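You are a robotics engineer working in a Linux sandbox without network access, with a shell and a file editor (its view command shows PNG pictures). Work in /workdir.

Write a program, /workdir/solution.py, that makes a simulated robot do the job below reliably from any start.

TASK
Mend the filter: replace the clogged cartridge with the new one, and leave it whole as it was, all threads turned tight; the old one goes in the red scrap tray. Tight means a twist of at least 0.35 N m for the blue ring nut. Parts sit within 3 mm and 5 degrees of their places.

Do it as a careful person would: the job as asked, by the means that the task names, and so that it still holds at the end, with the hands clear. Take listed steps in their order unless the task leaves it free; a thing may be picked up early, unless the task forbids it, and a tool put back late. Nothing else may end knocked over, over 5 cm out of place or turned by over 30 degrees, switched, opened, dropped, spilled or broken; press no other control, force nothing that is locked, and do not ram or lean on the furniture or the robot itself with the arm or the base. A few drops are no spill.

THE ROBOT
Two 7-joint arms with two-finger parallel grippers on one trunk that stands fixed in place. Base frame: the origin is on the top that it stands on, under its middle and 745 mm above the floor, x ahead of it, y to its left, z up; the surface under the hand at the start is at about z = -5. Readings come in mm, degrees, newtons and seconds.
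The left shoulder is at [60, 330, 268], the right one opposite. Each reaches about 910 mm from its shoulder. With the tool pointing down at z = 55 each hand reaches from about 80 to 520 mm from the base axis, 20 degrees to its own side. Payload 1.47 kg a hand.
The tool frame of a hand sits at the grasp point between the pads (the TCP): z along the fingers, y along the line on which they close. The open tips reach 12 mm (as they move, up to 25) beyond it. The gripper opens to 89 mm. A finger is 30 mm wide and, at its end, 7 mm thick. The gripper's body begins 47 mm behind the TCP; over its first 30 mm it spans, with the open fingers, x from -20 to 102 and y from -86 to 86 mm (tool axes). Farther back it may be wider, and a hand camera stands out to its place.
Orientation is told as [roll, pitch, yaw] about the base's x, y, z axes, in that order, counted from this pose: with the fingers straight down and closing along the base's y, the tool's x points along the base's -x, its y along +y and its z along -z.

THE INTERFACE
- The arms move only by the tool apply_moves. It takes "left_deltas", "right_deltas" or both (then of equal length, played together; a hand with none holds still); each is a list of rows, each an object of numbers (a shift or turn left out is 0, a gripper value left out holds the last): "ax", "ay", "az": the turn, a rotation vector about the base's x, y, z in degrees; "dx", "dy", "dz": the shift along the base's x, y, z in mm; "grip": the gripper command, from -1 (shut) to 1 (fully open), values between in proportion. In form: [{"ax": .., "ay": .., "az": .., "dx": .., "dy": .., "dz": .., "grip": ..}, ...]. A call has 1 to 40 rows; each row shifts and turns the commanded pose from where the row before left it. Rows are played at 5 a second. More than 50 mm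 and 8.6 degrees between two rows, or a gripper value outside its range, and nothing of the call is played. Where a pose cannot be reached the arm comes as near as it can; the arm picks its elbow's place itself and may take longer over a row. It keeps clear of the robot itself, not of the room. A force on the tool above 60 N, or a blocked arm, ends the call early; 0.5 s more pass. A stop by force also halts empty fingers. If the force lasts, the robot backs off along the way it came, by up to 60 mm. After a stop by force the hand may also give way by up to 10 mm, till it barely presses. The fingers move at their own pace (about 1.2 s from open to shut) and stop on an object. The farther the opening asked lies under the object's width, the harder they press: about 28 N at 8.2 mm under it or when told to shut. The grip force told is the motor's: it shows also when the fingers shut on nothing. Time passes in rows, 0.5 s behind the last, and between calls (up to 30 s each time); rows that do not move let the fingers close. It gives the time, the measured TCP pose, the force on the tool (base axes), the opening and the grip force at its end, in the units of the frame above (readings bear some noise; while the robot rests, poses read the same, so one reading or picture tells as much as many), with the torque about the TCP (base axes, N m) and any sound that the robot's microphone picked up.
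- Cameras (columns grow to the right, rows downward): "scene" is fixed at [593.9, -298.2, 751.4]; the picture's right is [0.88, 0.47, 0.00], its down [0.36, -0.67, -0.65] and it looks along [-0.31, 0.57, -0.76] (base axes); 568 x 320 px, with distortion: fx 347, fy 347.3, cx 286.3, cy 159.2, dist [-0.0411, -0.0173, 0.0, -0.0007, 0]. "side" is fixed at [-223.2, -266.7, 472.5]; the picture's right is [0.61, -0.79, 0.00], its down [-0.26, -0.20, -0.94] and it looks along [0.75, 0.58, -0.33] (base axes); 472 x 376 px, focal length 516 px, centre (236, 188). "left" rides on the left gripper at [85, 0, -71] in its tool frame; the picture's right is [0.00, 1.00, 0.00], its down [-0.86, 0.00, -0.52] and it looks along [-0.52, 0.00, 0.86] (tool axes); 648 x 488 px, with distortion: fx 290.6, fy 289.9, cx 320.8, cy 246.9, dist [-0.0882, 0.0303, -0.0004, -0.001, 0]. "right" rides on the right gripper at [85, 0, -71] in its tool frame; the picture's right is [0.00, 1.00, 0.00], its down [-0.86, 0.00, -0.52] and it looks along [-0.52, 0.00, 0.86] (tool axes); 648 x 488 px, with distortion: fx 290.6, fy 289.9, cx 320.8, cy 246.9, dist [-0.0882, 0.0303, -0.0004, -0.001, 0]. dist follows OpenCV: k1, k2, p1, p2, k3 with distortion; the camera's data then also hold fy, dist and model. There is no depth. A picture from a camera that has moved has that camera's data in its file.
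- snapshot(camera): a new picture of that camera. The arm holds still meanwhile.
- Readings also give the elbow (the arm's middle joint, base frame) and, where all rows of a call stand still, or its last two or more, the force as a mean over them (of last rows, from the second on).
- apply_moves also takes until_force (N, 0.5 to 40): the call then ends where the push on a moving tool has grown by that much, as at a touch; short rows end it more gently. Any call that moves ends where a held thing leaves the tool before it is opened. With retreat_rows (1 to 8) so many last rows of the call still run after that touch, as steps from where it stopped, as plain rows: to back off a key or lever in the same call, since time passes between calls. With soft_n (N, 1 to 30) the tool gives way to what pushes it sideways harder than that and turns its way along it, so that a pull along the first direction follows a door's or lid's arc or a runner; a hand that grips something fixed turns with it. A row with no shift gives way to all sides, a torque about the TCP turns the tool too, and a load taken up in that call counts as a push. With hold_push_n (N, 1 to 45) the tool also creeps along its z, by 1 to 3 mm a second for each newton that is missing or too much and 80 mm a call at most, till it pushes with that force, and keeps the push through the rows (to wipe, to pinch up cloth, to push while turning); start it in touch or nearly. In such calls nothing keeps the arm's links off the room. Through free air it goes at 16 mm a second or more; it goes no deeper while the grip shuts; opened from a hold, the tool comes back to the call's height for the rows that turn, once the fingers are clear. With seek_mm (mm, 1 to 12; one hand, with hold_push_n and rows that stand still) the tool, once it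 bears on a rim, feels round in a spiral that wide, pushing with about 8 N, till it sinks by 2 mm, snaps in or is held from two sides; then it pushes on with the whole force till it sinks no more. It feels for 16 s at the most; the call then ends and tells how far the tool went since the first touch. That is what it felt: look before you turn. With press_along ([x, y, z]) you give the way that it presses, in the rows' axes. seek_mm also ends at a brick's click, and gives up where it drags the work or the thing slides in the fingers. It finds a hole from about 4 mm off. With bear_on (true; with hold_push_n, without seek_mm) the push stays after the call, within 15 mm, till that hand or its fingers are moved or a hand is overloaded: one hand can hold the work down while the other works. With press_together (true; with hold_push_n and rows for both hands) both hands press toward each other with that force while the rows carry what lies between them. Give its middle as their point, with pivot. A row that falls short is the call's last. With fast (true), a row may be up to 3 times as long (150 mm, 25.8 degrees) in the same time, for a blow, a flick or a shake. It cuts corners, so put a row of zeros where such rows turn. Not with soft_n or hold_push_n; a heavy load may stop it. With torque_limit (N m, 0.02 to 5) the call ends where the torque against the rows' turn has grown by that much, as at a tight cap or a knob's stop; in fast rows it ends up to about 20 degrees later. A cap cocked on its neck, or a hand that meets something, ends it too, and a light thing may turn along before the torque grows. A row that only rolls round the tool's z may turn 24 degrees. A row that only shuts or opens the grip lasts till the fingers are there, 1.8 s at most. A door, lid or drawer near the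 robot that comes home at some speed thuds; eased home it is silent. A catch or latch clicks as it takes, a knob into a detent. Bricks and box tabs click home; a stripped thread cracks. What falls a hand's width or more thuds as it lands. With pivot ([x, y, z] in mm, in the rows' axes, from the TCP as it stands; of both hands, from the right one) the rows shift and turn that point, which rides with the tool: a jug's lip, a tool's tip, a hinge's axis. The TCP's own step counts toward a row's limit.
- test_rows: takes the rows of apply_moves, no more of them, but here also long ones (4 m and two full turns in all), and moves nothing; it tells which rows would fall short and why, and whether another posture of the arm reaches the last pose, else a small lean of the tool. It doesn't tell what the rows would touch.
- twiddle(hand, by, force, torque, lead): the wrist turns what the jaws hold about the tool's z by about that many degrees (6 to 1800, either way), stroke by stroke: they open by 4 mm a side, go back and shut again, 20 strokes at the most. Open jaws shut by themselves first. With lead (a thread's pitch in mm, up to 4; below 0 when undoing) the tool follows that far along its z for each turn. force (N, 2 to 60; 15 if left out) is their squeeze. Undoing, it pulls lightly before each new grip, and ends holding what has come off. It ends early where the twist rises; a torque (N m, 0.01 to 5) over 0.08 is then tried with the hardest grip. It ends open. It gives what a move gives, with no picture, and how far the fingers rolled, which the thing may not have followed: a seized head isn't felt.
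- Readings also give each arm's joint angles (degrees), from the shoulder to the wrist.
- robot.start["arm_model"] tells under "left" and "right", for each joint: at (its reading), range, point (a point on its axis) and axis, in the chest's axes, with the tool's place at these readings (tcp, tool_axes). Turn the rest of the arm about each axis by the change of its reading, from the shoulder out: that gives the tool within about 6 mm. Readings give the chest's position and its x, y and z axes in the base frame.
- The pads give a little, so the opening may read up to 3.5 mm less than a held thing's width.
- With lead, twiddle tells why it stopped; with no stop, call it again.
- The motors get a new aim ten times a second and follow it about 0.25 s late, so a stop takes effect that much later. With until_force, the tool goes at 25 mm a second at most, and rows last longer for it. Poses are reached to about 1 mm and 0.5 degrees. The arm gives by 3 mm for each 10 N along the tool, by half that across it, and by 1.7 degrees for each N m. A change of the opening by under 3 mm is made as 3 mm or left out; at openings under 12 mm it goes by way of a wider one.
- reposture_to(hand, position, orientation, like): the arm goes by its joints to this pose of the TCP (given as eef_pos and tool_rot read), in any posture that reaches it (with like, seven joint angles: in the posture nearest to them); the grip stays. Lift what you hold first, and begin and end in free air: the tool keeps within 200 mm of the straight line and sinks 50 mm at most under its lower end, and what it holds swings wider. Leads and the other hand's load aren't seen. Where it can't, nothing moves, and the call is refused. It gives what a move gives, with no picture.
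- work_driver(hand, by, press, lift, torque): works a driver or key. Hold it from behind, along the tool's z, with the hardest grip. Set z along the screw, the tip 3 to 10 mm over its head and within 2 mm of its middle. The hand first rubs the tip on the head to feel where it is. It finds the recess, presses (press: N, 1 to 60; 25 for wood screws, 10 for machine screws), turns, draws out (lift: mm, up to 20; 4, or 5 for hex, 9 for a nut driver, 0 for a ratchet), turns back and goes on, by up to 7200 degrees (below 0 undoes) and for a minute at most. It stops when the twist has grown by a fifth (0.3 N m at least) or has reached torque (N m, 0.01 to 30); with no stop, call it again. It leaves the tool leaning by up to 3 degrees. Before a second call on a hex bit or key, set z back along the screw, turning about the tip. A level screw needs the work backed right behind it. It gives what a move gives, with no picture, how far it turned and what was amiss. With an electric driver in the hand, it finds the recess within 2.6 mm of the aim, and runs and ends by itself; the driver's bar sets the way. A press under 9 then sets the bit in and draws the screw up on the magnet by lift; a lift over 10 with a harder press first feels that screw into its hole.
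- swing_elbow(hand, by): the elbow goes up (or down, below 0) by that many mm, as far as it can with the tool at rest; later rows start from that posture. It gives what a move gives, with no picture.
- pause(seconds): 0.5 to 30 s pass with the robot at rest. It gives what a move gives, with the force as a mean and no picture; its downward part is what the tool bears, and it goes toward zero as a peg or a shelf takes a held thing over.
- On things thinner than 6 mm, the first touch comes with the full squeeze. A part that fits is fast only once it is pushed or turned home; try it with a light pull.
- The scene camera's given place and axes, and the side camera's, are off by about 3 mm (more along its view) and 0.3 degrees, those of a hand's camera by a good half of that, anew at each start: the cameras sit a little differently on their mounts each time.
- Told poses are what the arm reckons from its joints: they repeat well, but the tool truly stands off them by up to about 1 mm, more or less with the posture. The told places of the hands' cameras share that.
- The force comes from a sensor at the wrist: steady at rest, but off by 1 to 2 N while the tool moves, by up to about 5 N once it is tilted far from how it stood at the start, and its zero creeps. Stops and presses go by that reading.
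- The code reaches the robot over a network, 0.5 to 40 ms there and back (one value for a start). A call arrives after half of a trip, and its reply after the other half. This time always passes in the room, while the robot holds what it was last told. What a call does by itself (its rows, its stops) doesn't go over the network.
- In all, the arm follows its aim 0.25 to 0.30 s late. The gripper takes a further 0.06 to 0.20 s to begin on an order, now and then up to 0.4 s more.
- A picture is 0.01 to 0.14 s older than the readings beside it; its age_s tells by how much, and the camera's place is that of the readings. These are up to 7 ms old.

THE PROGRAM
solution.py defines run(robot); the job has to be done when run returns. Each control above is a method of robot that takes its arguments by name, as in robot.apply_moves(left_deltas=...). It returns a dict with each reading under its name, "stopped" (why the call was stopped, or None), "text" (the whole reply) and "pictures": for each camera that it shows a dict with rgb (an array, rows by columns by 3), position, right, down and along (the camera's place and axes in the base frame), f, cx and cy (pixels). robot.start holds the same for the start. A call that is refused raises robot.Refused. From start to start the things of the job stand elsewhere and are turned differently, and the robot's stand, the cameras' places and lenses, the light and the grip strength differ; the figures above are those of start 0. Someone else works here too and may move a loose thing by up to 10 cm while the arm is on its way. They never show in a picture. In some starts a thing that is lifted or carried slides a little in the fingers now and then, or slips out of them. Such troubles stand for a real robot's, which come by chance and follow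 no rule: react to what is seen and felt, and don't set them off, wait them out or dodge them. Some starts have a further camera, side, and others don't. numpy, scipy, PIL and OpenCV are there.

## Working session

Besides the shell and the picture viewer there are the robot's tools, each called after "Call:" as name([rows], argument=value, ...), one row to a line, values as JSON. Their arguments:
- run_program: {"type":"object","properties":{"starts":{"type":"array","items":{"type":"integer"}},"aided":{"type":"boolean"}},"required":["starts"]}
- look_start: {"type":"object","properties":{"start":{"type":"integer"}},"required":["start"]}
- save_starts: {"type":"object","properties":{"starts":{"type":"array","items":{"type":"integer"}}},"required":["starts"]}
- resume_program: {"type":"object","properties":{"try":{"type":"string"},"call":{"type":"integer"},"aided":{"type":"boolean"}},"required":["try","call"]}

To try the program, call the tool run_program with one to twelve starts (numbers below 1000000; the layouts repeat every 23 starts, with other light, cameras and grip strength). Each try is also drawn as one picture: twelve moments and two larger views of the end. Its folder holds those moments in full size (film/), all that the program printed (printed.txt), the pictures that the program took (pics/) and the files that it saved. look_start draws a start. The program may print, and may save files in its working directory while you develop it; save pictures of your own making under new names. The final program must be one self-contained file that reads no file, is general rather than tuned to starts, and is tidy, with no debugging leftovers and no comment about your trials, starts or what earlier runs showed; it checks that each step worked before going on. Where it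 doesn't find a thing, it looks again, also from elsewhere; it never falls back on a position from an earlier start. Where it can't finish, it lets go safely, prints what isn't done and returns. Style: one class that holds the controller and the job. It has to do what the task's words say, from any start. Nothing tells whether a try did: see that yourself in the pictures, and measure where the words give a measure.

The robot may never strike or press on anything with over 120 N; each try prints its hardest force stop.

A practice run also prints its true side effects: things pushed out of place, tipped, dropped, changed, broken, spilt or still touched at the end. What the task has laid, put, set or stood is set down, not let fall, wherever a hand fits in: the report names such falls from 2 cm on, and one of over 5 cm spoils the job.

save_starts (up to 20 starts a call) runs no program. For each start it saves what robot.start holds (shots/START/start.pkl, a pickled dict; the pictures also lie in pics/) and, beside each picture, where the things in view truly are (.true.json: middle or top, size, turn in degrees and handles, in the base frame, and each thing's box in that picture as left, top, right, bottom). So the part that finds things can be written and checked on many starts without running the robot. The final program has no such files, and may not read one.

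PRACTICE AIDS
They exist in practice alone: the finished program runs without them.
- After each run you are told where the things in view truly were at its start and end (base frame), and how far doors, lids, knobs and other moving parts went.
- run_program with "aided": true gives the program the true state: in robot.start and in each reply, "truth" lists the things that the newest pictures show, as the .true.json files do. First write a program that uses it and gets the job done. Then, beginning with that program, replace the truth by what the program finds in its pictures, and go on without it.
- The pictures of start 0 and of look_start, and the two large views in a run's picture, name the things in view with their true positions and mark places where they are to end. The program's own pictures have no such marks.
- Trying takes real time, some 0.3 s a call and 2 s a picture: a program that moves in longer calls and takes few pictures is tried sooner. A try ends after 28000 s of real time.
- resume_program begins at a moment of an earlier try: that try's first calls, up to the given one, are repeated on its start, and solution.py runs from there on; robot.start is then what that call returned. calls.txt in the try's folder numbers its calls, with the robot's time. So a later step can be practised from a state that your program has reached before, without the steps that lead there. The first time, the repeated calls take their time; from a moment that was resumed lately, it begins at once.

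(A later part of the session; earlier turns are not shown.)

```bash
            self.places.pop(name, None)
        self.load = pile

    def unload(self):
        pile, pose, self.load = self.load, self.held_pose(), ()
        if pose.axis[2] > 0.99:
            self.places.update(dict.fromkeys(pile, pose._replace(axis=UP)))
        else:
            self.lose(pile, waist_of(pile, pose))

    def check_load(self):
        reason = self.reading["stopped"] or ""
        if self.load and ("left hand" in reason and "left the tool" in reason or self.read("finger_gap") < 8):
            pile, self.load = self.load, ()
            self.lose(pile, self.read("eef_pos"))
            raise RuntimeError(f"the {pile[0]} slipped out of the fingers")

    def solids(self, but=()):
        """The robot, the leaflet and the parts, as posts."""
        return self.fixtures + [(*(pose.origin + SHAPES[name][-1].high * self.size * UP), 28)
                                for name, pose in self.on_table().items() if name not in but]

    def clearance(self, pose, but=()):
        """How far the left hand's body, in this pose, stays from the table and what is on it."""
        posts = self.solids(but) + [(0, 0, self.table, 2000)]
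        if self.tray is not None:
            neck = self.places[NECK].origin
            posts += [(*place[:2], self.table + height, radius) for place, height, radius in (
                (self.tray, 33, 105), (self.spares, 18, 75), (neck, 10, 92), (neck, 48, 60))]
        return room_from(posts, pose[:3] + turn_of(pose[3:]).apply(HAND))

    # ---- Looking

    def look(self, at_load=False):
        """A view from the left hand, without the gripper and, unless wanted, without its load."""
        view = remount(make_view(self.robot.snapshot(camera="left")["pictures"]["left"]), self.mount)
        gap = self.read("finger_gap")
        sections = ((tip_length(gap) + 1, 11, gap / 2 + 9), (tip_length(gap) - 30, 17, gap / 2 + 24), (-47, 17, 90))
        finger = np.array([[x, y, -z] for z, half, outer in sections for x in (-half, half) for y in (gap / 2 - 1, outer)])
        body = np.array([[x, y, 47] for x in (-38, 20) for y in (-90, 90)])
        turn = turn_of(self.read("tool_rot"))
        view = hide(view, [self.read("eef_pos") + turn.apply(part) for part in (finger, finger * [1, -1, 1], body)])
        if self.load and not at_load:
            view = hide(view, bodies_of(shape_of(self.load), self.held_pose(), 2))
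        return view

    def lookouts(self):
        """Views of the whole work place, from one place after another."""
        for place, wrist in LOOKOUTS:
            place = np.array(place, float)
            self.travel(place, yaw_for(place, wrist), place[2], gap=None if self.load else OPEN)
            yield self.look()

    def views_of(self, point, wrists=(90, -90), height=0.0):
        """Views of a point, one for each wrist angle, from as nearly over it as the hand has room to turn."""
        over = point * LEVEL + max(height, point[2] + 80, self.safe_height()) * UP
        for place in np.linspace(over, HANDOVER, 30):
            if apart(place, LEFT_BASE) < 620 and min(self.clearance([*place, 0, 0, yaw]) for yaw in range(0, 360, 30)) > 15:
                break
        views = []
        for wrist in wrists:
            yaw = yaw_for(place, wrist)
            if apart(self.aim[:3], place) < 1 and self.aim[2] > place[2] - 1 and not self.aim[3:5].any():
                self.roll(yaw - self.aim[5], settle=False)
            offset = turn_of([0, 0, yaw]).apply([35 if self.load else 0, 0, 0])
            self.travel(place + offset, yaw, place[2], gap=None if self.load else OPEN)
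            views.append(self.look())
        return views

    def sightings(self, shape, guesses, views, good):
        """Poses anywhere on the table that look like a shape: the good ones at once, the doubtful ones last."""
        cells = [cell for cell in (HANDOVER * LEVEL + grid(480, 80)).reshape(-1, 3) if apart(cell, LEFT_BASE) < 720 and cell[0] > 0]
        doubtful = []
        for view in views:
            found = best_first(search(shape, [shifted(guess, cell) for guess in guesses], [view], 40, keep=2) for cell in cells)
            found = [(score, pose) for score, pose in found if score > 0.1 and room_from(self.solids(), pose.origin) > 5]
            yield from (pose for score, pose in found[:3] if score > good)
            doubtful += found
        yield from (pose for _, pose in best_first(doubtful))

    def find_tray(self, view):
        for view in chain([view], self.lookouts()):
            middle = find_tray(view, HANDOVER * LEVEL + (self.table + 20) * UP)
            if middle is not None:
                return middle
        raise RuntimeError("the scrap tray is nowhere to be seen")

    def locate(self, pile):
        """Measure a pile from two opposite sides, so that the camera's errors cancel; it may have been moved."""
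        shape, last = top_shape(pile), self.places[pile[0]]
        pose = last
        for _ in range(2):
            views = self.views_of(pose.origin)
            score, pose = measure(shape, pose, views, range(-16, 17, 4), 15)
            if score > SEEN:
                self.places.update({name: shifted(self.places[name], (pose.origin - last.origin) * LEVEL)
                                    for name in pile} if NECK in pile else dict.fromkeys(pile, pose))
                self.places[pile[0]] = pose
                return pose
            _, pose = search(shape, [last], self.views_of(last.origin, height=last.origin[2] + 200), 160)
        if pile != (NECK,):
            self.lose(pile[:1] if NECK in pile else pile, last.origin)
        raise RuntimeError(f"the {pile[0]} is not where it was")

    def find_on(self, pile, base):
        """See whether a pile that is astray has fallen upright on a base, and if so note its place."""
        pose = self.places[base]
        rises = np.arange(0, PARTS[pile[-1]].mouth + 12, 4)
        score, found = measure(top_shape(pile + (NECK,)), pose, self.views_of(pose.origin + rises[-1] / 2 * UP), rises, 6)
        if score > SURE and apart(found.origin, pose.origin) < 7 and found.origin[2] > pose.origin[2] - 4:
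            self.places.update(dict.fromkeys(pile, found))
            del self.astray[pile]
        return pile not in self.astray

    def recover(self, pile):
        """Find a pile that has fallen: on the filter, under the place where it was last, or anywhere else."""
        neck = self.places[NECK]
        if apart(self.astray[pile], neck.origin) < 120 and self.find_on(pile, NECK):
            return
        lying = [resting(pile, (self.table + 2) * UP, axis, self.size) for axis in resting_axes(pile)]
        sightings = self.sightings(shape_of(pile), lying, self.lookouts(), 0.2)
        leads = chain([self.astray[pile]], (waist_of(pile, pose) for pose in sightings))
        visited, found = [], [(0.0, None)]
        for point in chain(islice(leads, 2), [neck.origin], leads):
            if any(apart(point, other) < 25 for other in visited):
                continue
            visited.append(point)
            guesses = [shifted(pose, point * LEVEL + rise * UP) for pose in lying for rise in (0, 15, 30)]
            if point is neck.origin:
                guesses = [shifted(pose, neck.origin + rise * UP) for pose in lying for rise in (0, 15, 30)]
            views = self.views_of(point * LEVEL + guesses[-1].origin[2] * UP)
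            found += [(score, pose) for score, pose in make_out(pile, guesses, views)
                      if room_from(self.solids(), waist_of(pile, pose)) > 5 or self.rise_of(pose) > 3]
            score, pose = best_first(found)[0]
            if score > max(SEEN, SURE + 0.1 - 0.03 * len(visited)):
                self.places.update(dict.fromkeys(pile, pose))
                del self.astray[pile]
                return
            if len(visited) == 12:
                break
        point = self.astray.pop(pile)
        self.astray.update({(name,): point for name in pile})
        raise RuntimeError(f"the {pile[-1]} is nowhere to be seen")

    def recheck_hold(self):
        """See whether the load has slid in the fingers since it was gripped, and allow for that."""
        shape, view = shape_of(self.load), self.look(at_load=True)
        turn = turn_of(self.read("tool_rot")).inv()
        view = view._replace(position=turn.apply(view.position - self.read("eef_pos")), axes=turn.apply(view.axes))
        slides = np.arange(-20, 20.1, 0.5)[:, None] * UP
        scores = likeness(shape, self.hold, view, slides)
        if scores.max() > SEEN and abs(slides[scores.argmax(), 2]) > 2.5:
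            self.hold = shifted(self.hold, slides[scores.argmax()])

    def feel_height(self):
        """Touch the top of the dome, and correct the camera's error in height by it."""
        top = self.places[DOME].origin + (DOME_TOP * self.size + tip_length(0)) * UP
        self.grip(0)
        self.move(top + 12 * UP, step=10)
        self.lift(-22, step=1.5, until_force=3)
        error = self.read("eef_pos")[2] - top[2]
        self.lift(15, settle=False)
        if abs(error) < 7:
            self.mount[:3] += error * self.overview.axes[:, 2]
            self.table += error
            self.places = {name: shifted(pose, error * UP) for name, pose in self.places.items()}

    def survey(self):
        """Find the things, and measure the filter's size and the camera's error on it."""
        self.overview = next(self.lookouts())
        shape = shape_of((NUT, DOME))
        guesses = [Pose((self.table + NECK_HEIGHT * size) * UP, UP, size) for size in (0.93, 1.0, 1.07)]
        for pose in islice(self.sightings(shape, guesses, chain([self.overview], self.lookouts()), SEEN), 8):
            views = self.views_of(pose.origin, (-90, 90), 280) + self.views_of(pose.origin, (150, 30, -90))
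            _, pose = search(shape, [shifted(pose, rise * UP) for rise in range(-20, 21, 4)], views, 18)
            pose, mount = refine(shape, pose, views, (5, 5, 8), growth=0.05, slack=1.5)
            if min(likeness(shape, pose, remount(view, mount))[0] for view in views) > SEEN:
                break
        else:
            raise RuntimeError("the filter is nowhere to be seen")
        self.places = dict.fromkeys((NUT, DOME, SEAL, OLD, NECK), pose)
        self.mount, self.size, self.table = self.mount + mount, pose.size, pose.origin[2] - NECK_HEIGHT * pose.size
        self.feel_height()
        self.overview = next(self.lookouts())
        shape, guess = shape_of((NEW,)), resting((NEW,), (self.table + TRAY_FLOOR) * UP, UP, self.size)
        spare = next(self.sightings(shape, [guess], chain([self.overview], self.lookouts()), SEEN), None)
        if spare is None:
            raise RuntimeError("the new cartridge is nowhere to be seen")
        self.places[NEW], self.spares, self.tray = spare, spare.origin, self.find_tray(self.overview)
        rear = unit(np.cross(self.tray - self.spares, UP))
        self.rear = rear * np.sign(rear @ (pose.origin - LEFT_BASE / 2))
        self.fixtures += [(*(pose.origin + back * self.rear + along * np.cross(UP, self.rear))[:2], top, 30)
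                          for back, top in ((125, 100), (155, 190), (190, 270), (240, 270), (290, 270), (340, 270))
                          for along in range(-215, 150, 30)]

    def free_spot(self, view, near):
        """The bare place on the table that lies nearest to a point and has room for the hand, or None."""
        neck = self.places[NECK].origin
        plane, room = room_map(view, neck * LEVEL + self.table * UP)
        free = (room > 55) & ((plane - neck) @ self.rear < 0) & (apart(plane, self.tray) > 150) & (plane[..., 0] > 130)
        free &= (apart(plane, LEFT_BASE) > 220) & (apart(plane, LEFT_BASE) < 520) & (apart(plane, 0) > 190)
        free &= apart(plane, self.read("eef_pos", "right")) > 250
        for name, pose in self.on_table().items():
            free &= apart(plane, pose.origin) > (145 if name in (NECK, *CARTRIDGES) else 85)
        return plane[free][apart(plane[free], near).argmin()] if free.any() else None

    # ---- Taking and putting

    def grips_on(self, pile, pose):
        """Ways to grip a pile, as (awkwardness, pose of the hand, width).

        The fingers close across the pile's axis. The hand tilts toward the top of a pile that has fallen
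        over, so that it can stand it up by tilting the other way.
        """
        wrists = (HANDOVER_WRIST,) if self.helper == "in" else WRISTS
        if abs(pose.axis[2]) < 0.99:
            wrists = wrapped(bearing_of(pose.axis) - yaw_for(pose.origin, 0) + np.array([0, 180]))
        for wrist in wrists:
            yaw = yaw_for(pose.origin, wrist)
            lean = lean_of(turn_of([0, 0, -yaw]).apply(pose.axis))
            fallen = abs(lean) > 45
            ideal = lean - 42 * np.sign(lean) * (fallen and pile[-1] in CARTRIDGES)
            for tilt in (np.clip(ideal, -35, 55), 0, 18, -18, 35, -35):
                if fallen:
                    pad, width = waist_of(pile, pose), PARTS[pile[-1]].girth * self.size
                else:
                    pad = pose.origin + (PARTS[pile[0]].tips * self.size + pad_depth(lean - tilt)) * pose.axis
                    width = PARTS[pile[0]].width * self.size
                pad[2] = max(pad[2], self.table + 2 + pad_depth(tilt))
                hand = np.array([*(pad + turn_of([0, tilt, yaw]).apply(UP) * (tip_length(width) - PAD)), 0, tilt, yaw])
                room = self.clearance(hand, but=pile)
                room = min(room, 30) - 20 * sum(np.abs(hand - miss).max() < 12 for miss in self.misses)
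                yield (-min(room, 3), round(abs(tilt - ideal)), -(room // 8)), hand, width

    def grasp(self, pile):
        """Grip a pile, or only its top part if the filter or the right hand holds the rest."""
        pose = self.locate(pile)
        if NECK in pile or self.helper == "in":
            pile = pile[:1]
        for _, hand, width in sorted(self.grips_on(pile, pose), key=lambda way: way[0])[:30]:
            if self.within_reach(hand):
                break
        else:
            raise RuntimeError(f"the {pile[0]} is out of reach")
        self.misses.append(hand)
        self.travel(hand[:3], hand[5], hand[2] + 45, gap=width + 18)
        self.square = pose.axis[2] == 1 and hand[4] == 0
        self.move(hand[:3] + 45 * UP if self.square and self.clearance(hand, pile) > 15 else None, hand[3:], step=15)
        for rise in (4, 0):
            self.ease(hand[:3] + (self.aim[:3] - self.read("eef_pos")) * LEVEL + rise * UP)
        if abs(self.grip(0) - width) > (3 if self.square else 0.3 * width):
            self.grip(width + 18)
            raise RuntimeError(f"the fingers missed the {pile[0]}")
        self.misses.pop()
        origin, axis = turn_of(self.read("tool_rot")).inv().apply([pose.origin - self.read("eef_pos"), pose.axis]) * [1, 0, 1]
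        self.hold = Pose(origin, unit(axis), self.size)
        self.lade(pile)

    def take(self, pile):
        """Pick a pile up. From the filter take the top part, and see which others come with it."""
        self.grasp(pile)
        if NECK not in pile or not self.square:
            self.lift(20, step=6, settle=False)
        elif pile[0] == NUT:
            self.unscrew()
        else:
            seat = self.held_pose()._replace(axis=UP)
            self.lift(16, step=4, until_force=12)
            self.lift(40, step=8)
            view = self.look(at_load=True)
            lift = (self.held_pose().origin - seat.origin)[2] / self.size
            self.lade(max((pile[:count] for count in range(1, len(pile))), key=lambda lifted: search(
                shape_of(pile, lifted, lift), [self.places[NECK]], [view], 3)[0]))

    def release(self):
        self.unload()
        self.grip(self.read("finger_gap") + 20)
        self.lift(45, step=15, settle=False)

    def set_down(self, point):
        """Put the load on the surface at a point, by touch, and as nearly upright as the hand can tilt."""
        self.recheck_hold()
        lean, slender = lean_of(self.hold.axis), self.load[-1] in CARTRIDGES
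        tilt = np.clip(-lean, -47 if slender else -35, 60)
        upright = abs(lean + tilt) < 5
        if slender and not upright:
            tilt = np.clip(90 * np.sign(lean) - lean, -35, 60)
        ways = []
        for wrist in WRISTS:
            yaw = yaw_for(point, wrist)
            origin, axis = turn_of([0, tilt, yaw]).apply([self.hold.origin, self.hold.axis])
            position = resting(self.load, point, axis, self.size).origin - origin
            room = min(self.clearance([*position, 0, each, yaw]) for each in ([tilt] if upright else [tilt, -35, 55]))
            ways.append((min(room, 24) // 8, np.array([*position, 0, tilt, yaw])))
        hand = next((hand for _, hand in best_first(ways) if self.within_reach(hand)), None)
        if hand is None:
            raise RuntimeError(f"the place for the {self.load[0]} is out of reach")
        self.travel(hand[:3], hand[5])
        self.move(hand[:3] + 25 * UP if self.square else None, hand[3:], step=15, settle=False)
        if not self.square:
            self.ease(hand[:3] + 25 * UP)
        if self.lift(-40, step=2.5, until_force=4):
            raise RuntimeError(f"nothing bears the {self.load[0]}")
        if self.read("eef_pos")[2] > hand[2] + 18:
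            raise RuntimeError(f"something is in the way of the {self.load[0]}")
        self.release()

    def park(self):
        """Put the load on a bare place of the table: near the filter, or in the open if the hand has to tilt."""
        near = self.places[NECK].origin - (0 if self.square else 200) * self.rear
        spot = self.free_spot(self.overview, near)
        lookouts = self.lookouts()
        for _ in LOOKOUTS:
            if spot is None:
                self.overview = next(lookouts)
                spot = self.free_spot(self.overview, near)
            if spot is not None:
                self.travel(spot, yaw_for(spot, WRISTS[0]))
                planned, spot = spot, self.free_spot(self.look(), spot)
                if spot is not None and apart(spot, planned) < 10:
                    return self.set_down(spot)
        raise RuntimeError("there is no room on the table")

    def check_scrap(self):
        place = self.locate((OLD,)).origin
        self.tray = self.find_tray(self.look())
        self.scrapped = bool(apart(place, self.tray) < 50)

    def scrap(self):
        """Stand the old cartridge in the middle of the scrap tray."""
        for _ in range(3):
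            planned = self.tray
            self.tray = self.find_tray(*self.views_of(planned, WRISTS[:1], self.safe_height() + 30))
            if apart(self.tray, planned) < 15:
                break
        self.set_down(self.tray * LEVEL + (self.table + TRAY_FLOOR) * UP)
        self.check_scrap()

    # ---- The right hand

    def move_helper(self, position, angles):
        shift = np.array(position) - self.read("eef_pos", "right")
        turn = (turn_of(angles) * turn_of(self.read("tool_rot", "right")).inv()).as_rotvec(degrees=True)
        if not self.play([row(shift / 8, turn / 8)] * 8 + [{}], "right"):
            self.check_load()
            raise RuntimeError(f"the right arm was {self.reading['stopped']}")

    def rest_helper(self):
        self.reposture("right", [260, -420, 420], [0, 0, 30], [-25, -30, 0, 130, 0, 80, 125])

    def send_helper(self, station):
        """Bring the right hand to rest or to a station, by way of the one near the handover."""
        poses = {name: (place, [0, 90, bearing - 180]) for name, (place, bearing) in STATIONS.items()}
        if self.helper == station:
            return
        if self.helper == "rest":
            self.reposture("right", *poses["near"], [36, -47, 11, 165, 138, 41, -137])
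        self.helper = "near"
        self.move_helper(*poses["near"])
        if station == "rest":
            self.rest_helper()
        else:
            self.move_helper(*poses[station])
        self.helper = station

    def helper_holds(self):
        return abs(self.read("finger_gap", "right") - PARTS[OLD].girth * self.size) < 5

    def dismiss_helper(self):
        """Open the right hand and send it to rest; what it should still hold has slipped out."""
        dropped = tuple(name for name in SHAPES if name in self.places and name not in self.on_table())
        if dropped:
            self.lose(dropped, self.read("eef_pos", "right"))
        self.grip(OPEN, "right")
        self.send_helper("rest")

    def hand_over(self):
        """Give the old cartridge to the right hand, and pull off what sticks on it."""
        yaw = yaw_for(HANDOVER, HANDOVER_WRIST)
        self.travel(HANDOVER, yaw, HANDOVER[2])
        self.recheck_hold()
        self.steer(HANDOVER, yaw)
        self.send_helper("in")
        self.grip(0, "right")
        if not self.helper_holds():
            raise RuntimeError("the right hand missed the old cartridge")
        pile = self.load
        if abs(self.read("finger_gap") - PARTS[pile[0]].width * self.size) > 3:
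            return self.release()
        self.unload()
        self.lade(pile[:1])
        self.lift(75, step=5)

    def take_from_helper(self):
        """Take the top part of what the right hand holds."""
        self.travel(self.aim[:3], self.aim[5], HANDOVER[2] + 80)
        self.travel(HANDOVER, yaw_for(HANDOVER, 90), HANDOVER[2] + 80)
        self.send_helper("in")
        for pile in list(self.astray):
            self.find_on(pile, OLD)
        self.grasp(self.pile_with(OLD))
        if self.load != (OLD,):
            self.lift(75, step=5)

    # ---- Work on the filter

    def regrip_nut(self, wrist, rise):
        """Let go of the nut, wind the wrist to about this angle, and grip the nut as if it stood at this rise."""
        width = PARTS[NUT].width * self.size
        height = self.places[NECK].origin[2] + rise + PARTS[NUT].tips * self.size + tip_length(width)
        centre = self.read("eef_pos") * LEVEL + height * UP
        self.grip(width + 14)
        self.roll(30 * round((wrist - self.wrist()) / 30), settle=False)
        self.move(self.aim[:3] + (centre - self.read("eef_pos")) * [0.7, 0.7, 1], step=5, settle=False)
        if abs(self.grip(0) - width) > 3:
            self.grip(OPEN)
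            raise RuntimeError("the fingers missed the ring nut")

    def unscrew(self):
        """Turn the gripped nut until it lifts off its thread. Pressing on it keeps the filter from turning."""
        rise = self.rise_of(self.held_pose())
        self.unload()
        self.tight = False
        self.bear_down(20)
        self.roll(45, turn=3, torque_limit=1.5)
        self.bear_down(0)
        for _ in range(10):
            self.regrip_nut(-135, rise + 0.7)
            self.roll(270)
            rise += 1.5 * (rise < 5.5)
            if rise > 5.5:
                height = self.read("eef_pos")[2]
                if self.lift(8, step=1.5, until_force=5) and self.force()[2] > -4 and self.read("eef_pos")[2] > height + 5:
                    self.lade((NUT,))
                    self.lift(45, step=10, settle=False)
                    return
                self.lift(height - self.aim[2])
        raise RuntimeError("the ring nut does not come off")

    def pull_tight(self):
        """Turn the nut on in small steps, pressing on it. Tell whether it bore a twist well over the one asked."""
        twists = []
        self.bear_down(22)
        while len(twists) < 16 and self.wrist() > -160 and not self.tight:
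            slack = len(twists) >= 3 and max(twists[-3:]) < 0.15
            if slack and len(twists) >= 6 and max(twists[-6:]) < 0.15:
                break
            self.bear_down(22, -5 if slack else -1.5)
            readings = [self.reading] + [self.robot.pause(seconds=0.5) for _ in range(2)]
            twists.append(np.median([reading["left_torque"][2] for reading in readings]))
            firm = sum(twist > 0.2 for twist in twists)
            self.tight = bool(sum(twists[-2:]) / 2 > 2 * TIGHT or firm >= 9 and np.mean(twists[-4:]) > 1.3 * TIGHT)
        self.bear_down(0)
        return self.tight

    def tighten(self):
        """Run the gripped nut down its thread, and pull it tight."""
        rise = self.rise_of(self.held_pose())
        self.unload()
        limit, strokes = 0.22, 0
        while strokes < 11 and limit < 0.7:
            self.regrip_nut(135, max(rise - 1.2 * strokes, 0))
            self.bear_down(6)
            if self.move(self.aim[:3] - 1.2 * UP, self.aim[3:] - 210 * UP, turn=8 if limit < 0.3 else 4, torque_limit=limit):
                strokes += 1
            elif self.pull_tight():
                break
            else:
                limit += 0.05
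        self.grip(OPEN)
        self.lift(50, step=15, settle=False)
        if not self.tight:
            raise RuntimeError("the ring nut does not get tight")

    def press_home(self):
        """Push the gripped part down, with up to 50 N, until it bears on its seat; then let go of it."""
        rise, step = self.rise_of(self.held_pose()), 4
        while self.force()[2] < 47:
            self.move(self.aim[:3] - step * UP + 0.5 * self.force() * LEVEL, step=4)
            before, rise, push = rise, self.rise_of(self.held_pose()), self.force()[2]
            if rise < -12:
                raise RuntimeError(f"nothing bears the {self.load[0]}")
            if before - rise < 0.25 * step and rise < 1.5 and push > 10:
                break
            step = min(max(rise + 2, 4), (52 - push) / STIFFNESS, 15 if before - rise > 0.6 * step else 5)
        self.bear_down(0)
        self.release()

    def fit(self):
        """Put the load on the filter: feel for the opening, then press or screw it home."""
        name, below = self.load[0], self.pile_with(NECK)
        expected = self.places[below[0]]
        score, seen = search(top_shape(below), [expected], self.views_of(expected.origin, WRISTS[:1]), 6)
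        if score < SEEN or apart(seen.origin, expected.origin) > 2:
            self.locate(below)
        self.recheck_hold()
        seat, yaw, lever = self.places[NECK].origin, self.aim[5], SHAPES[name][0].low * self.size
        mouth, inside = PARTS[name].mouth * self.size, PARTS[name].inside * self.size
        self.travel(seat, yaw)
        error = self.steer(seat + (mouth + 14) * UP, yaw, lever)
        for probe in PROBES:
            point = seat + turn_of([0, 0, yaw]).apply([*probe, 0])
            for rise in (9, 6):
                error = self.steer(point - error + (mouth + rise) * UP, yaw, lever)
            self.lift(-mouth - 8, step=2, until_force=3.5)
            if self.rise_of(self.held_pose()) < inside:
                return self.tighten() if name == NUT else self.press_home()
        self.release()
        raise RuntimeError(f"the {name} does not go on the filter")

    # ---- The job

    def prepare(self):
        """Put the right arm aside and bring the left one into its working posture."""
        self.move_helper(self.read("eef_pos", "right") * LEVEL + 420 * UP, self.read("tool_rot", "right"))
        self.rest_helper()
        self.lift(420 - self.aim[2], settle=False)
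        place, wrist = LOOKOUTS[0]
        yaw = yaw_for(np.array(place), wrist)
        self.reposture("left", place, [0, 0, yaw], [180 + wrist - yaw, -15, 0, 70, 0, 85, wrist])
        self.aim = np.array([*place, 0, 0, yaw])

    def deliver(self):
        """Bring the load where it belongs now."""
        if self.square and self.load == (OLD,):
            self.scrap()
        elif self.square and OLD in self.load:
            self.hand_over()
        elif self.square and self.scrapped and len(self.load) == 1 and not self.astray and self.ready_for(*self.load):
            self.fit()
        else:
            self.park()

    def assemble(self):
        """See how the last part sits on the filter, and go on from there."""
        mounted = self.pile_with(NECK)
        self.locate(mounted)
        name = next((name for name in ASSEMBLY if not self.sits(name)), NUT)
        if self.sits(name) and self.tight:
            self.check_scrap()
            self.done = self.scrapped
        elif self.sits(name):
            self.grasp(mounted)
            self.tighten()
        elif not self.ready_for(name):
            self.take(mounted)
        elif name != NUT and self.sits(name, PARTS[name].inside * self.size):
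            self.grasp(mounted)
            self.press_home()
        else:
            self.take(self.pile_with(name))

    def advance(self):
        """Do the next step of the job, as things stand."""
        fallen = [name for name, pose in self.places.items() if pose.axis[2] < 1]
        if self.tray is None:
            self.prepare()
            self.survey()
        elif self.helper_holds() and OLD in self.places and not self.load:
            self.take_from_helper()
        elif self.helper_holds() and OLD in self.places:
            self.send_helper("aside")
            self.park()
        elif self.helper != "rest":
            self.dismiss_helper()
        elif self.load:
            self.deliver()
        elif self.astray:
            self.recover(next(iter(self.astray)))
        elif fallen or not self.scrapped:
            self.take(self.pile_with(fallen[0] if fallen else OLD))
        else:
            self.assemble()

    def give_up(self):
        """Set down what the hands hold, draw back, and tell what is not done."""
        with suppress(RuntimeError, self.robot.Refused):
            if self.load and self.helper != "in":
                self.park()
        for hand in ("left", "right"):
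            with suppress(self.robot.Refused):
                if self.read("grasp_force", hand) > 10 and self.read("finger_gap", hand) > 3:
                    self.play([row(-12 * UP)] * 40, hand, until_force=4)
                    self.grip(OPEN, hand)
                self.play([row(max(0, 300 - self.read("eef_pos", hand)[2]) / 15 * UP)] * 15, hand)
        undone = [f"the {name} is not seated" for name in ASSEMBLY if NECK not in self.places or not self.sits(name)]
        undone += ["the ring nut is not tight"] * (not self.tight)
        undone += ["the clogged cartridge is not in the scrap tray"] * (not self.scrapped)
        print("Not done:", "; ".join(undone) or "the last check")

    def mend(self):
        setbacks = 0
        for _ in range(MAX_STEPS):
            try:
                if not self.load and self.read("grasp_force") > 10:
                    self.grip(self.read("finger_gap") + 20)
                self.advance()
                if self.done:
                    self.lift(120)
                    print("The filter is mended.")
                    return
            except (RuntimeError, self.robot.Refused) as trouble:
                print("Setback:", trouble)
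                setbacks += 1
                if setbacks > MAX_SETBACKS:
                    break
        self.give_up()


def run(robot):
    FilterMender(robot).mend()
E
python3 - <<'E'
p='src/b_job.py'; s=open(p).read()
s=s.replace('''TRAY_FLOOR = 4
''','''DOME_TOP = 36
TRAY_FLOOR = 4
TIGHT = 0.35  # N m
MAX_STEPS, MAX_SETBACKS = 100, 14
''')
s=s.replace('''def wrapped(angle):''','''def pad_depth(tilt):
    """How far the corner of a tilted finger lies under the place that grips."""
    return PAD * np.cos(np.radians(tilt)) + 12 * abs(np.sin(np.radians(tilt)))


def wrapped(angle):''')
open(p,'w').write(s)
p='src/a_vision.py'; s=open(p).read()
s=s.replace('''"""The (likeness, pose) of a fallen pile near one of the guesses; it may lie aslant on something."""''','''"""Each (likeness, pose) that a fallen pile may have near the guesses; it may lie aslant on something."""''')
s=s.replace("    return best_first(climb(pose) for _, pose in starts[:6])[0]","    return [climb(pose) for _, pose in starts[:6]]")
open(p,'w').write(s)
p='dev/tail.py'; s=open(p).read()
s=s.replace("piles={k: tuple(v) for k, v in j.piles.items()}","places={k: tuple(v) for k, v in j.places.items()}, astray=dict(j.astray)")
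s=s.replace("""            else:
                h = 'right'""","""            elif name == 'test_rows':
                if 'short' in r['text']: log(f'#{s.n}', callers(), r['text'][:150])
            else:
                h = 'right'""")
s=s.replace("""'j7 %.0f' % r[h + '_joint angles'][6]""","""'j357 %.0f %.0f %.0f' % tuple(r[h + '_joint angles'][2::2])""")
a=s.index('_search, _refine'); 
s=s[:a]+'''_measure, _make_out, _refine = measure, make_out, refine
def measure(shape, pose, views, rises, reach):
    r = _measure(shape, pose, views, rises, reach)
    if len(rises) > 1: log('   measure', r[0], r[1].origin, r[1].axis if r[1].axis[2] < 1 else '', 'moved', r[1].origin - pose.origin)
    return r
def make_out(pile, guesses, views):
    r = _make_out(pile, guesses, views)
    log('   make_out', pile, *[(round(float(a), 2), waist_of(pile, p).round(), p.axis) for a, p in best_first(r)[:5:2]]); return r
def refine(shape, pose, views, *a, **k):
    p, m = _refine(shape, pose, views, *a, **k)
    if len(views) > 2: log('   refine', p.origin, p.size, m, np.array([likeness(shape, p, remount(v, m))[0] for v in views]))
    return p, m
_print = print
def print(*a, **k):
    if 'file' in k: return _print(*a, **k)
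    log('  * PRINT', *a)
    if not QUIET or a[0] != 'Setback:': _print(*[str(x)[:90] for x in a])
QUIET = False
class Dev(FilterMender):
    def advance(s):
        log('== load', s.load, 'mounted', NECK in s.places and [(n[:4], round(float(s.rise_of(s.places[n])), 1)) for n in s.pile_with(NECK)[:-1]], 'astray', list(s.astray)); return super().advance()
    def recheck_hold(s):
        h = s.hold; super().recheck_hold(); log('  * hold', s.hold.origin - h.origin, s.hold.axis)
    def feel_height(s):
        t = s.table; super().feel_height(); log('  * feel', t, s.table)
    def release(s):
        p = s.held_pose(); log('  * release', s.load, p.origin, p.axis, 'sag', p.origin[2] - resting(s.load, s.table * UP, p.axis, s.size).origin[2]); super().release()
    def press_home(s):
        log('  * press', s.load, s.rise_of(s.held_pose())); super().press_home()
    def tighten(s):
        log('  * tighten', s.rise_of(s.held_pose())); super().tighten()
    def recover(s, pile):
        super().recover(pile); p = s.places[pile[0]]; log('  * recovered', pile, waist_of(pile, p), p.axis, 'true', s.robot.T.get(TN[pile[-1]]))
def run(robot):
    tap = Tap(robot); tap.job = Dev(tap)
    try: tap.job.mend()
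    except Exception as e: log(traceback.format_exc()); print('EXC', repr(e))
    finally: pickle.dump(tap.shots, open('shots.pkl', 'wb'))
'''
open(p,'w').write(s)
E
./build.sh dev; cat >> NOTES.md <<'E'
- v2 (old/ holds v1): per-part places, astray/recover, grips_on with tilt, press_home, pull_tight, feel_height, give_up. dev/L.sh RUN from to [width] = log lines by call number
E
cat > dev/t8.py <<'E'
# new measure()/hold check on old two-view data
import sys,time,os
sys.path.insert(0,'dev')
from data import *
exec(open('src/a_vision.py').read()+open('src/b_job.py').read())
np.set_printoptions(precision=1,suppress=True)
TN = {NUT: ('blue ring nut',1.5), DOME: ('white filter dome',20), SEAL: ('black seal disc',9), OLD: (OLD,-29), NEW: (NEW,-29), NECK:('limescale filter',-59)}
class R:
    def __init__(s,sh): s.start=sh['read']; s.sh=sh
    def snapshot(s,camera): return {'pictures':{'left':s.sh['pic']}}
def job(sh):
    j=FilterMender(R(sh)); j.mount=sh['mount']; j.size=sh['size']; j.table=sh['table']; j.load=sh['load']; j.hold=sh['hold'] and Pose(*sh['hold']); return j
if __name__=='__main__':
  import collections
  res=collections.defaultdict(list)
  for r in ['015_start%d'%k for k in (24,26,27,28,29,30,31,32,33)]:
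    S=load(r); L=[s for s in S if 'locate/views' in s['tag']]; z0=None
    for a,b in zip(L[::2],L[1::2]):
        c=(np.array(a['read']['left_eef_pos'])+b['read']['left_eef_pos'])/2
        pile,p=min(a['piles'].items(),key=lambda kv:np.linalg.norm((kv[1][0]-c)*[1,1,.05])); p=Pose(*p)._replace(axis=UP)
        n,h=TN[pile[0]]
        if n not in b['T'] or b['T'][n]['tilt']>5: continue
        t=np.array(b['T'][n]['centre'])-h*p.size*UP
        if apart(t,p.origin)>10: continue
        sc,q=measure(top_shape(pile),p,[job(a).look(),job(b).look()],range(-16,17,4),15)
        if z0 is None: z0=p.origin[2]-t[2]
        res[pile[0],len(pile)>1].append([sc,*(q.origin-t-z0*UP)])
    out=[]
    for s in S:
        if 'recheck' in s['tag']:
            j=job(s); h=j.hold; v=j.look(True); turn=turn_of(j.read('tool_rot')).inv(); v=v._replace(position=turn.apply(v.position-j.read('eef_pos')),axes=turn.apply(v.axes))
            sl=np.arange(-20,20.1,.5)[:,None]*UP; sc=likeness(shape_of(j.load),h,v,sl); out.append('%s %.1f/%.2f'%(j.load[0][0],sl[sc.argmax(),2],sc.max()))
    print(r[-2:],*out,sep=' | ')
  for k,v in res.items():
    v=np.array(v); print(k,len(v),'score min %.2f med %.2f'%(v[:,0].min(),np.median(v[:,0])),'mean',v[:,1:].mean(0),'sd',v[:,1:].std(0),'max',np.abs(v[:,1:]).max(0))
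E
python3 dev/t8.py
```

```text
24 | r -0.5/0.52 | d 0.0/0.46 | s 1.5/0.42 | s 0.0/0.56 | c 0.5/0.51
26 | r 0.0/0.51 | d 0.0/0.37 | s 0.0/0.43 | s 0.5/0.46 | c 8.5/0.45 | n 0.5/0.57 | s 1.5/0.41 | d 1.5/0.29 | r 0.5/0.54
27 | r -0.5/0.57 | d 0.0/0.54 | s 0.0/0.55 | s 0.0/0.46 | c -0.5/0.53 | n 0.5/0.62 | s 0.0/0.54 | d 1.5/0.45 | r 0.5/0.57
28 | r -1.0/0.48 | d 0.0/0.35 | s 2.0/0.51 | s -0.5/0.39 | c 2.0/0.45 | n 1.5/0.51 | s 4.5/0.40 | d 1.5/0.32 | r 5.5/0.46
29 | r -1.0/0.47 | d 0.0/0.31 | s -2.0/0.49 | s -1.0/0.49 | c 8.0/0.56 | n 2.0/0.45 | s 1.0/0.43 | d 0.0/0.34 | r 0.0/0.42
30 | r -1.5/0.47 | d 0.0/0.32 | s 1.0/0.43 | s 0.5/0.53 | c 0.5/0.54 | n 1.0/0.62 | s 1.0/0.43 | d 1.0/0.36 | r 1.0/0.57
31 | r -0.5/0.45 | d 1.0/0.46 | s 0.0/0.53 | s 4.0/0.47
32 | r -1.5/0.48 | d 0.0/0.59 | s -1.5/0.52 | s -0.5/0.46 | c 3.0/0.55 | n -0.5/0.58 | s 0.5/0.46 | d 0.5/0.37 | r 0.0/0.46
33 | r -0.5/0.60 | d 0.5/0.46 | s -10.5/0.56 | s 4.5/0.57
('ring nut', True) 16 score min 0.19 med 0.24 mean [ 0.5  0.2 -0. ] sd [0.4 0.4 0.3] max [1.2 0.8 0.6]
('dome', True) 15 score min 0.54 med 0.65 mean [0.5 0.1 0.5] sd [0.4 0.5 0.4] max [1.2 1.1 1.3]
('seal disc', True) 16 score min 0.30 med 0.40 mean [ 0.5  0.1 -0.5] sd [0.4 0.4 0.5] max [1.2 0.8 1.2]
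('clogged cartridge', False) 14 score min 0.24 med 0.43 mean [ 0.4  0.3 -0.9] sd [0.4 0.4 1. ] max [1.1 1.1 2.3]
('new cartridge', False) 7 score min 0.47 med 0.59 mean [ 0.7 -0.1 -0.6] sd [0.4 0.6 0.3] max [1.3 1.  1.1]
('filter', False) 6 score min 0.47 med 0.58 mean [ 0.7  0.2 -0.9] sd [0.5 0.4 1.2] max [1.3 0.8 2.9]
('seal disc', False) 7 score min 0.47 med 0.52 mean [ 0.6  0.  -0.6] sd [0.2 0.5 0.4] max [0.9 0.9 1.3]
('new cartridge', True) 6 score min 0.53 med 0.57 mean [0.6 0.4 0.3] sd [0.5 0.6 1.7] max [1.2 1.2 3.3]
('dome', False) 6 score min 0.43 med 0.56 mean [ 0.8  0.5 -0.2] sd [0.2 0.3 0.5] max [1.1 0.9 0.8]
('ring nut', False) 6 score min 0.49 med 0.55 mean [ 0.6  0.2 -0.7] sd [0.3 0.7 0.4] max [0.9 1.1 1.1]
```

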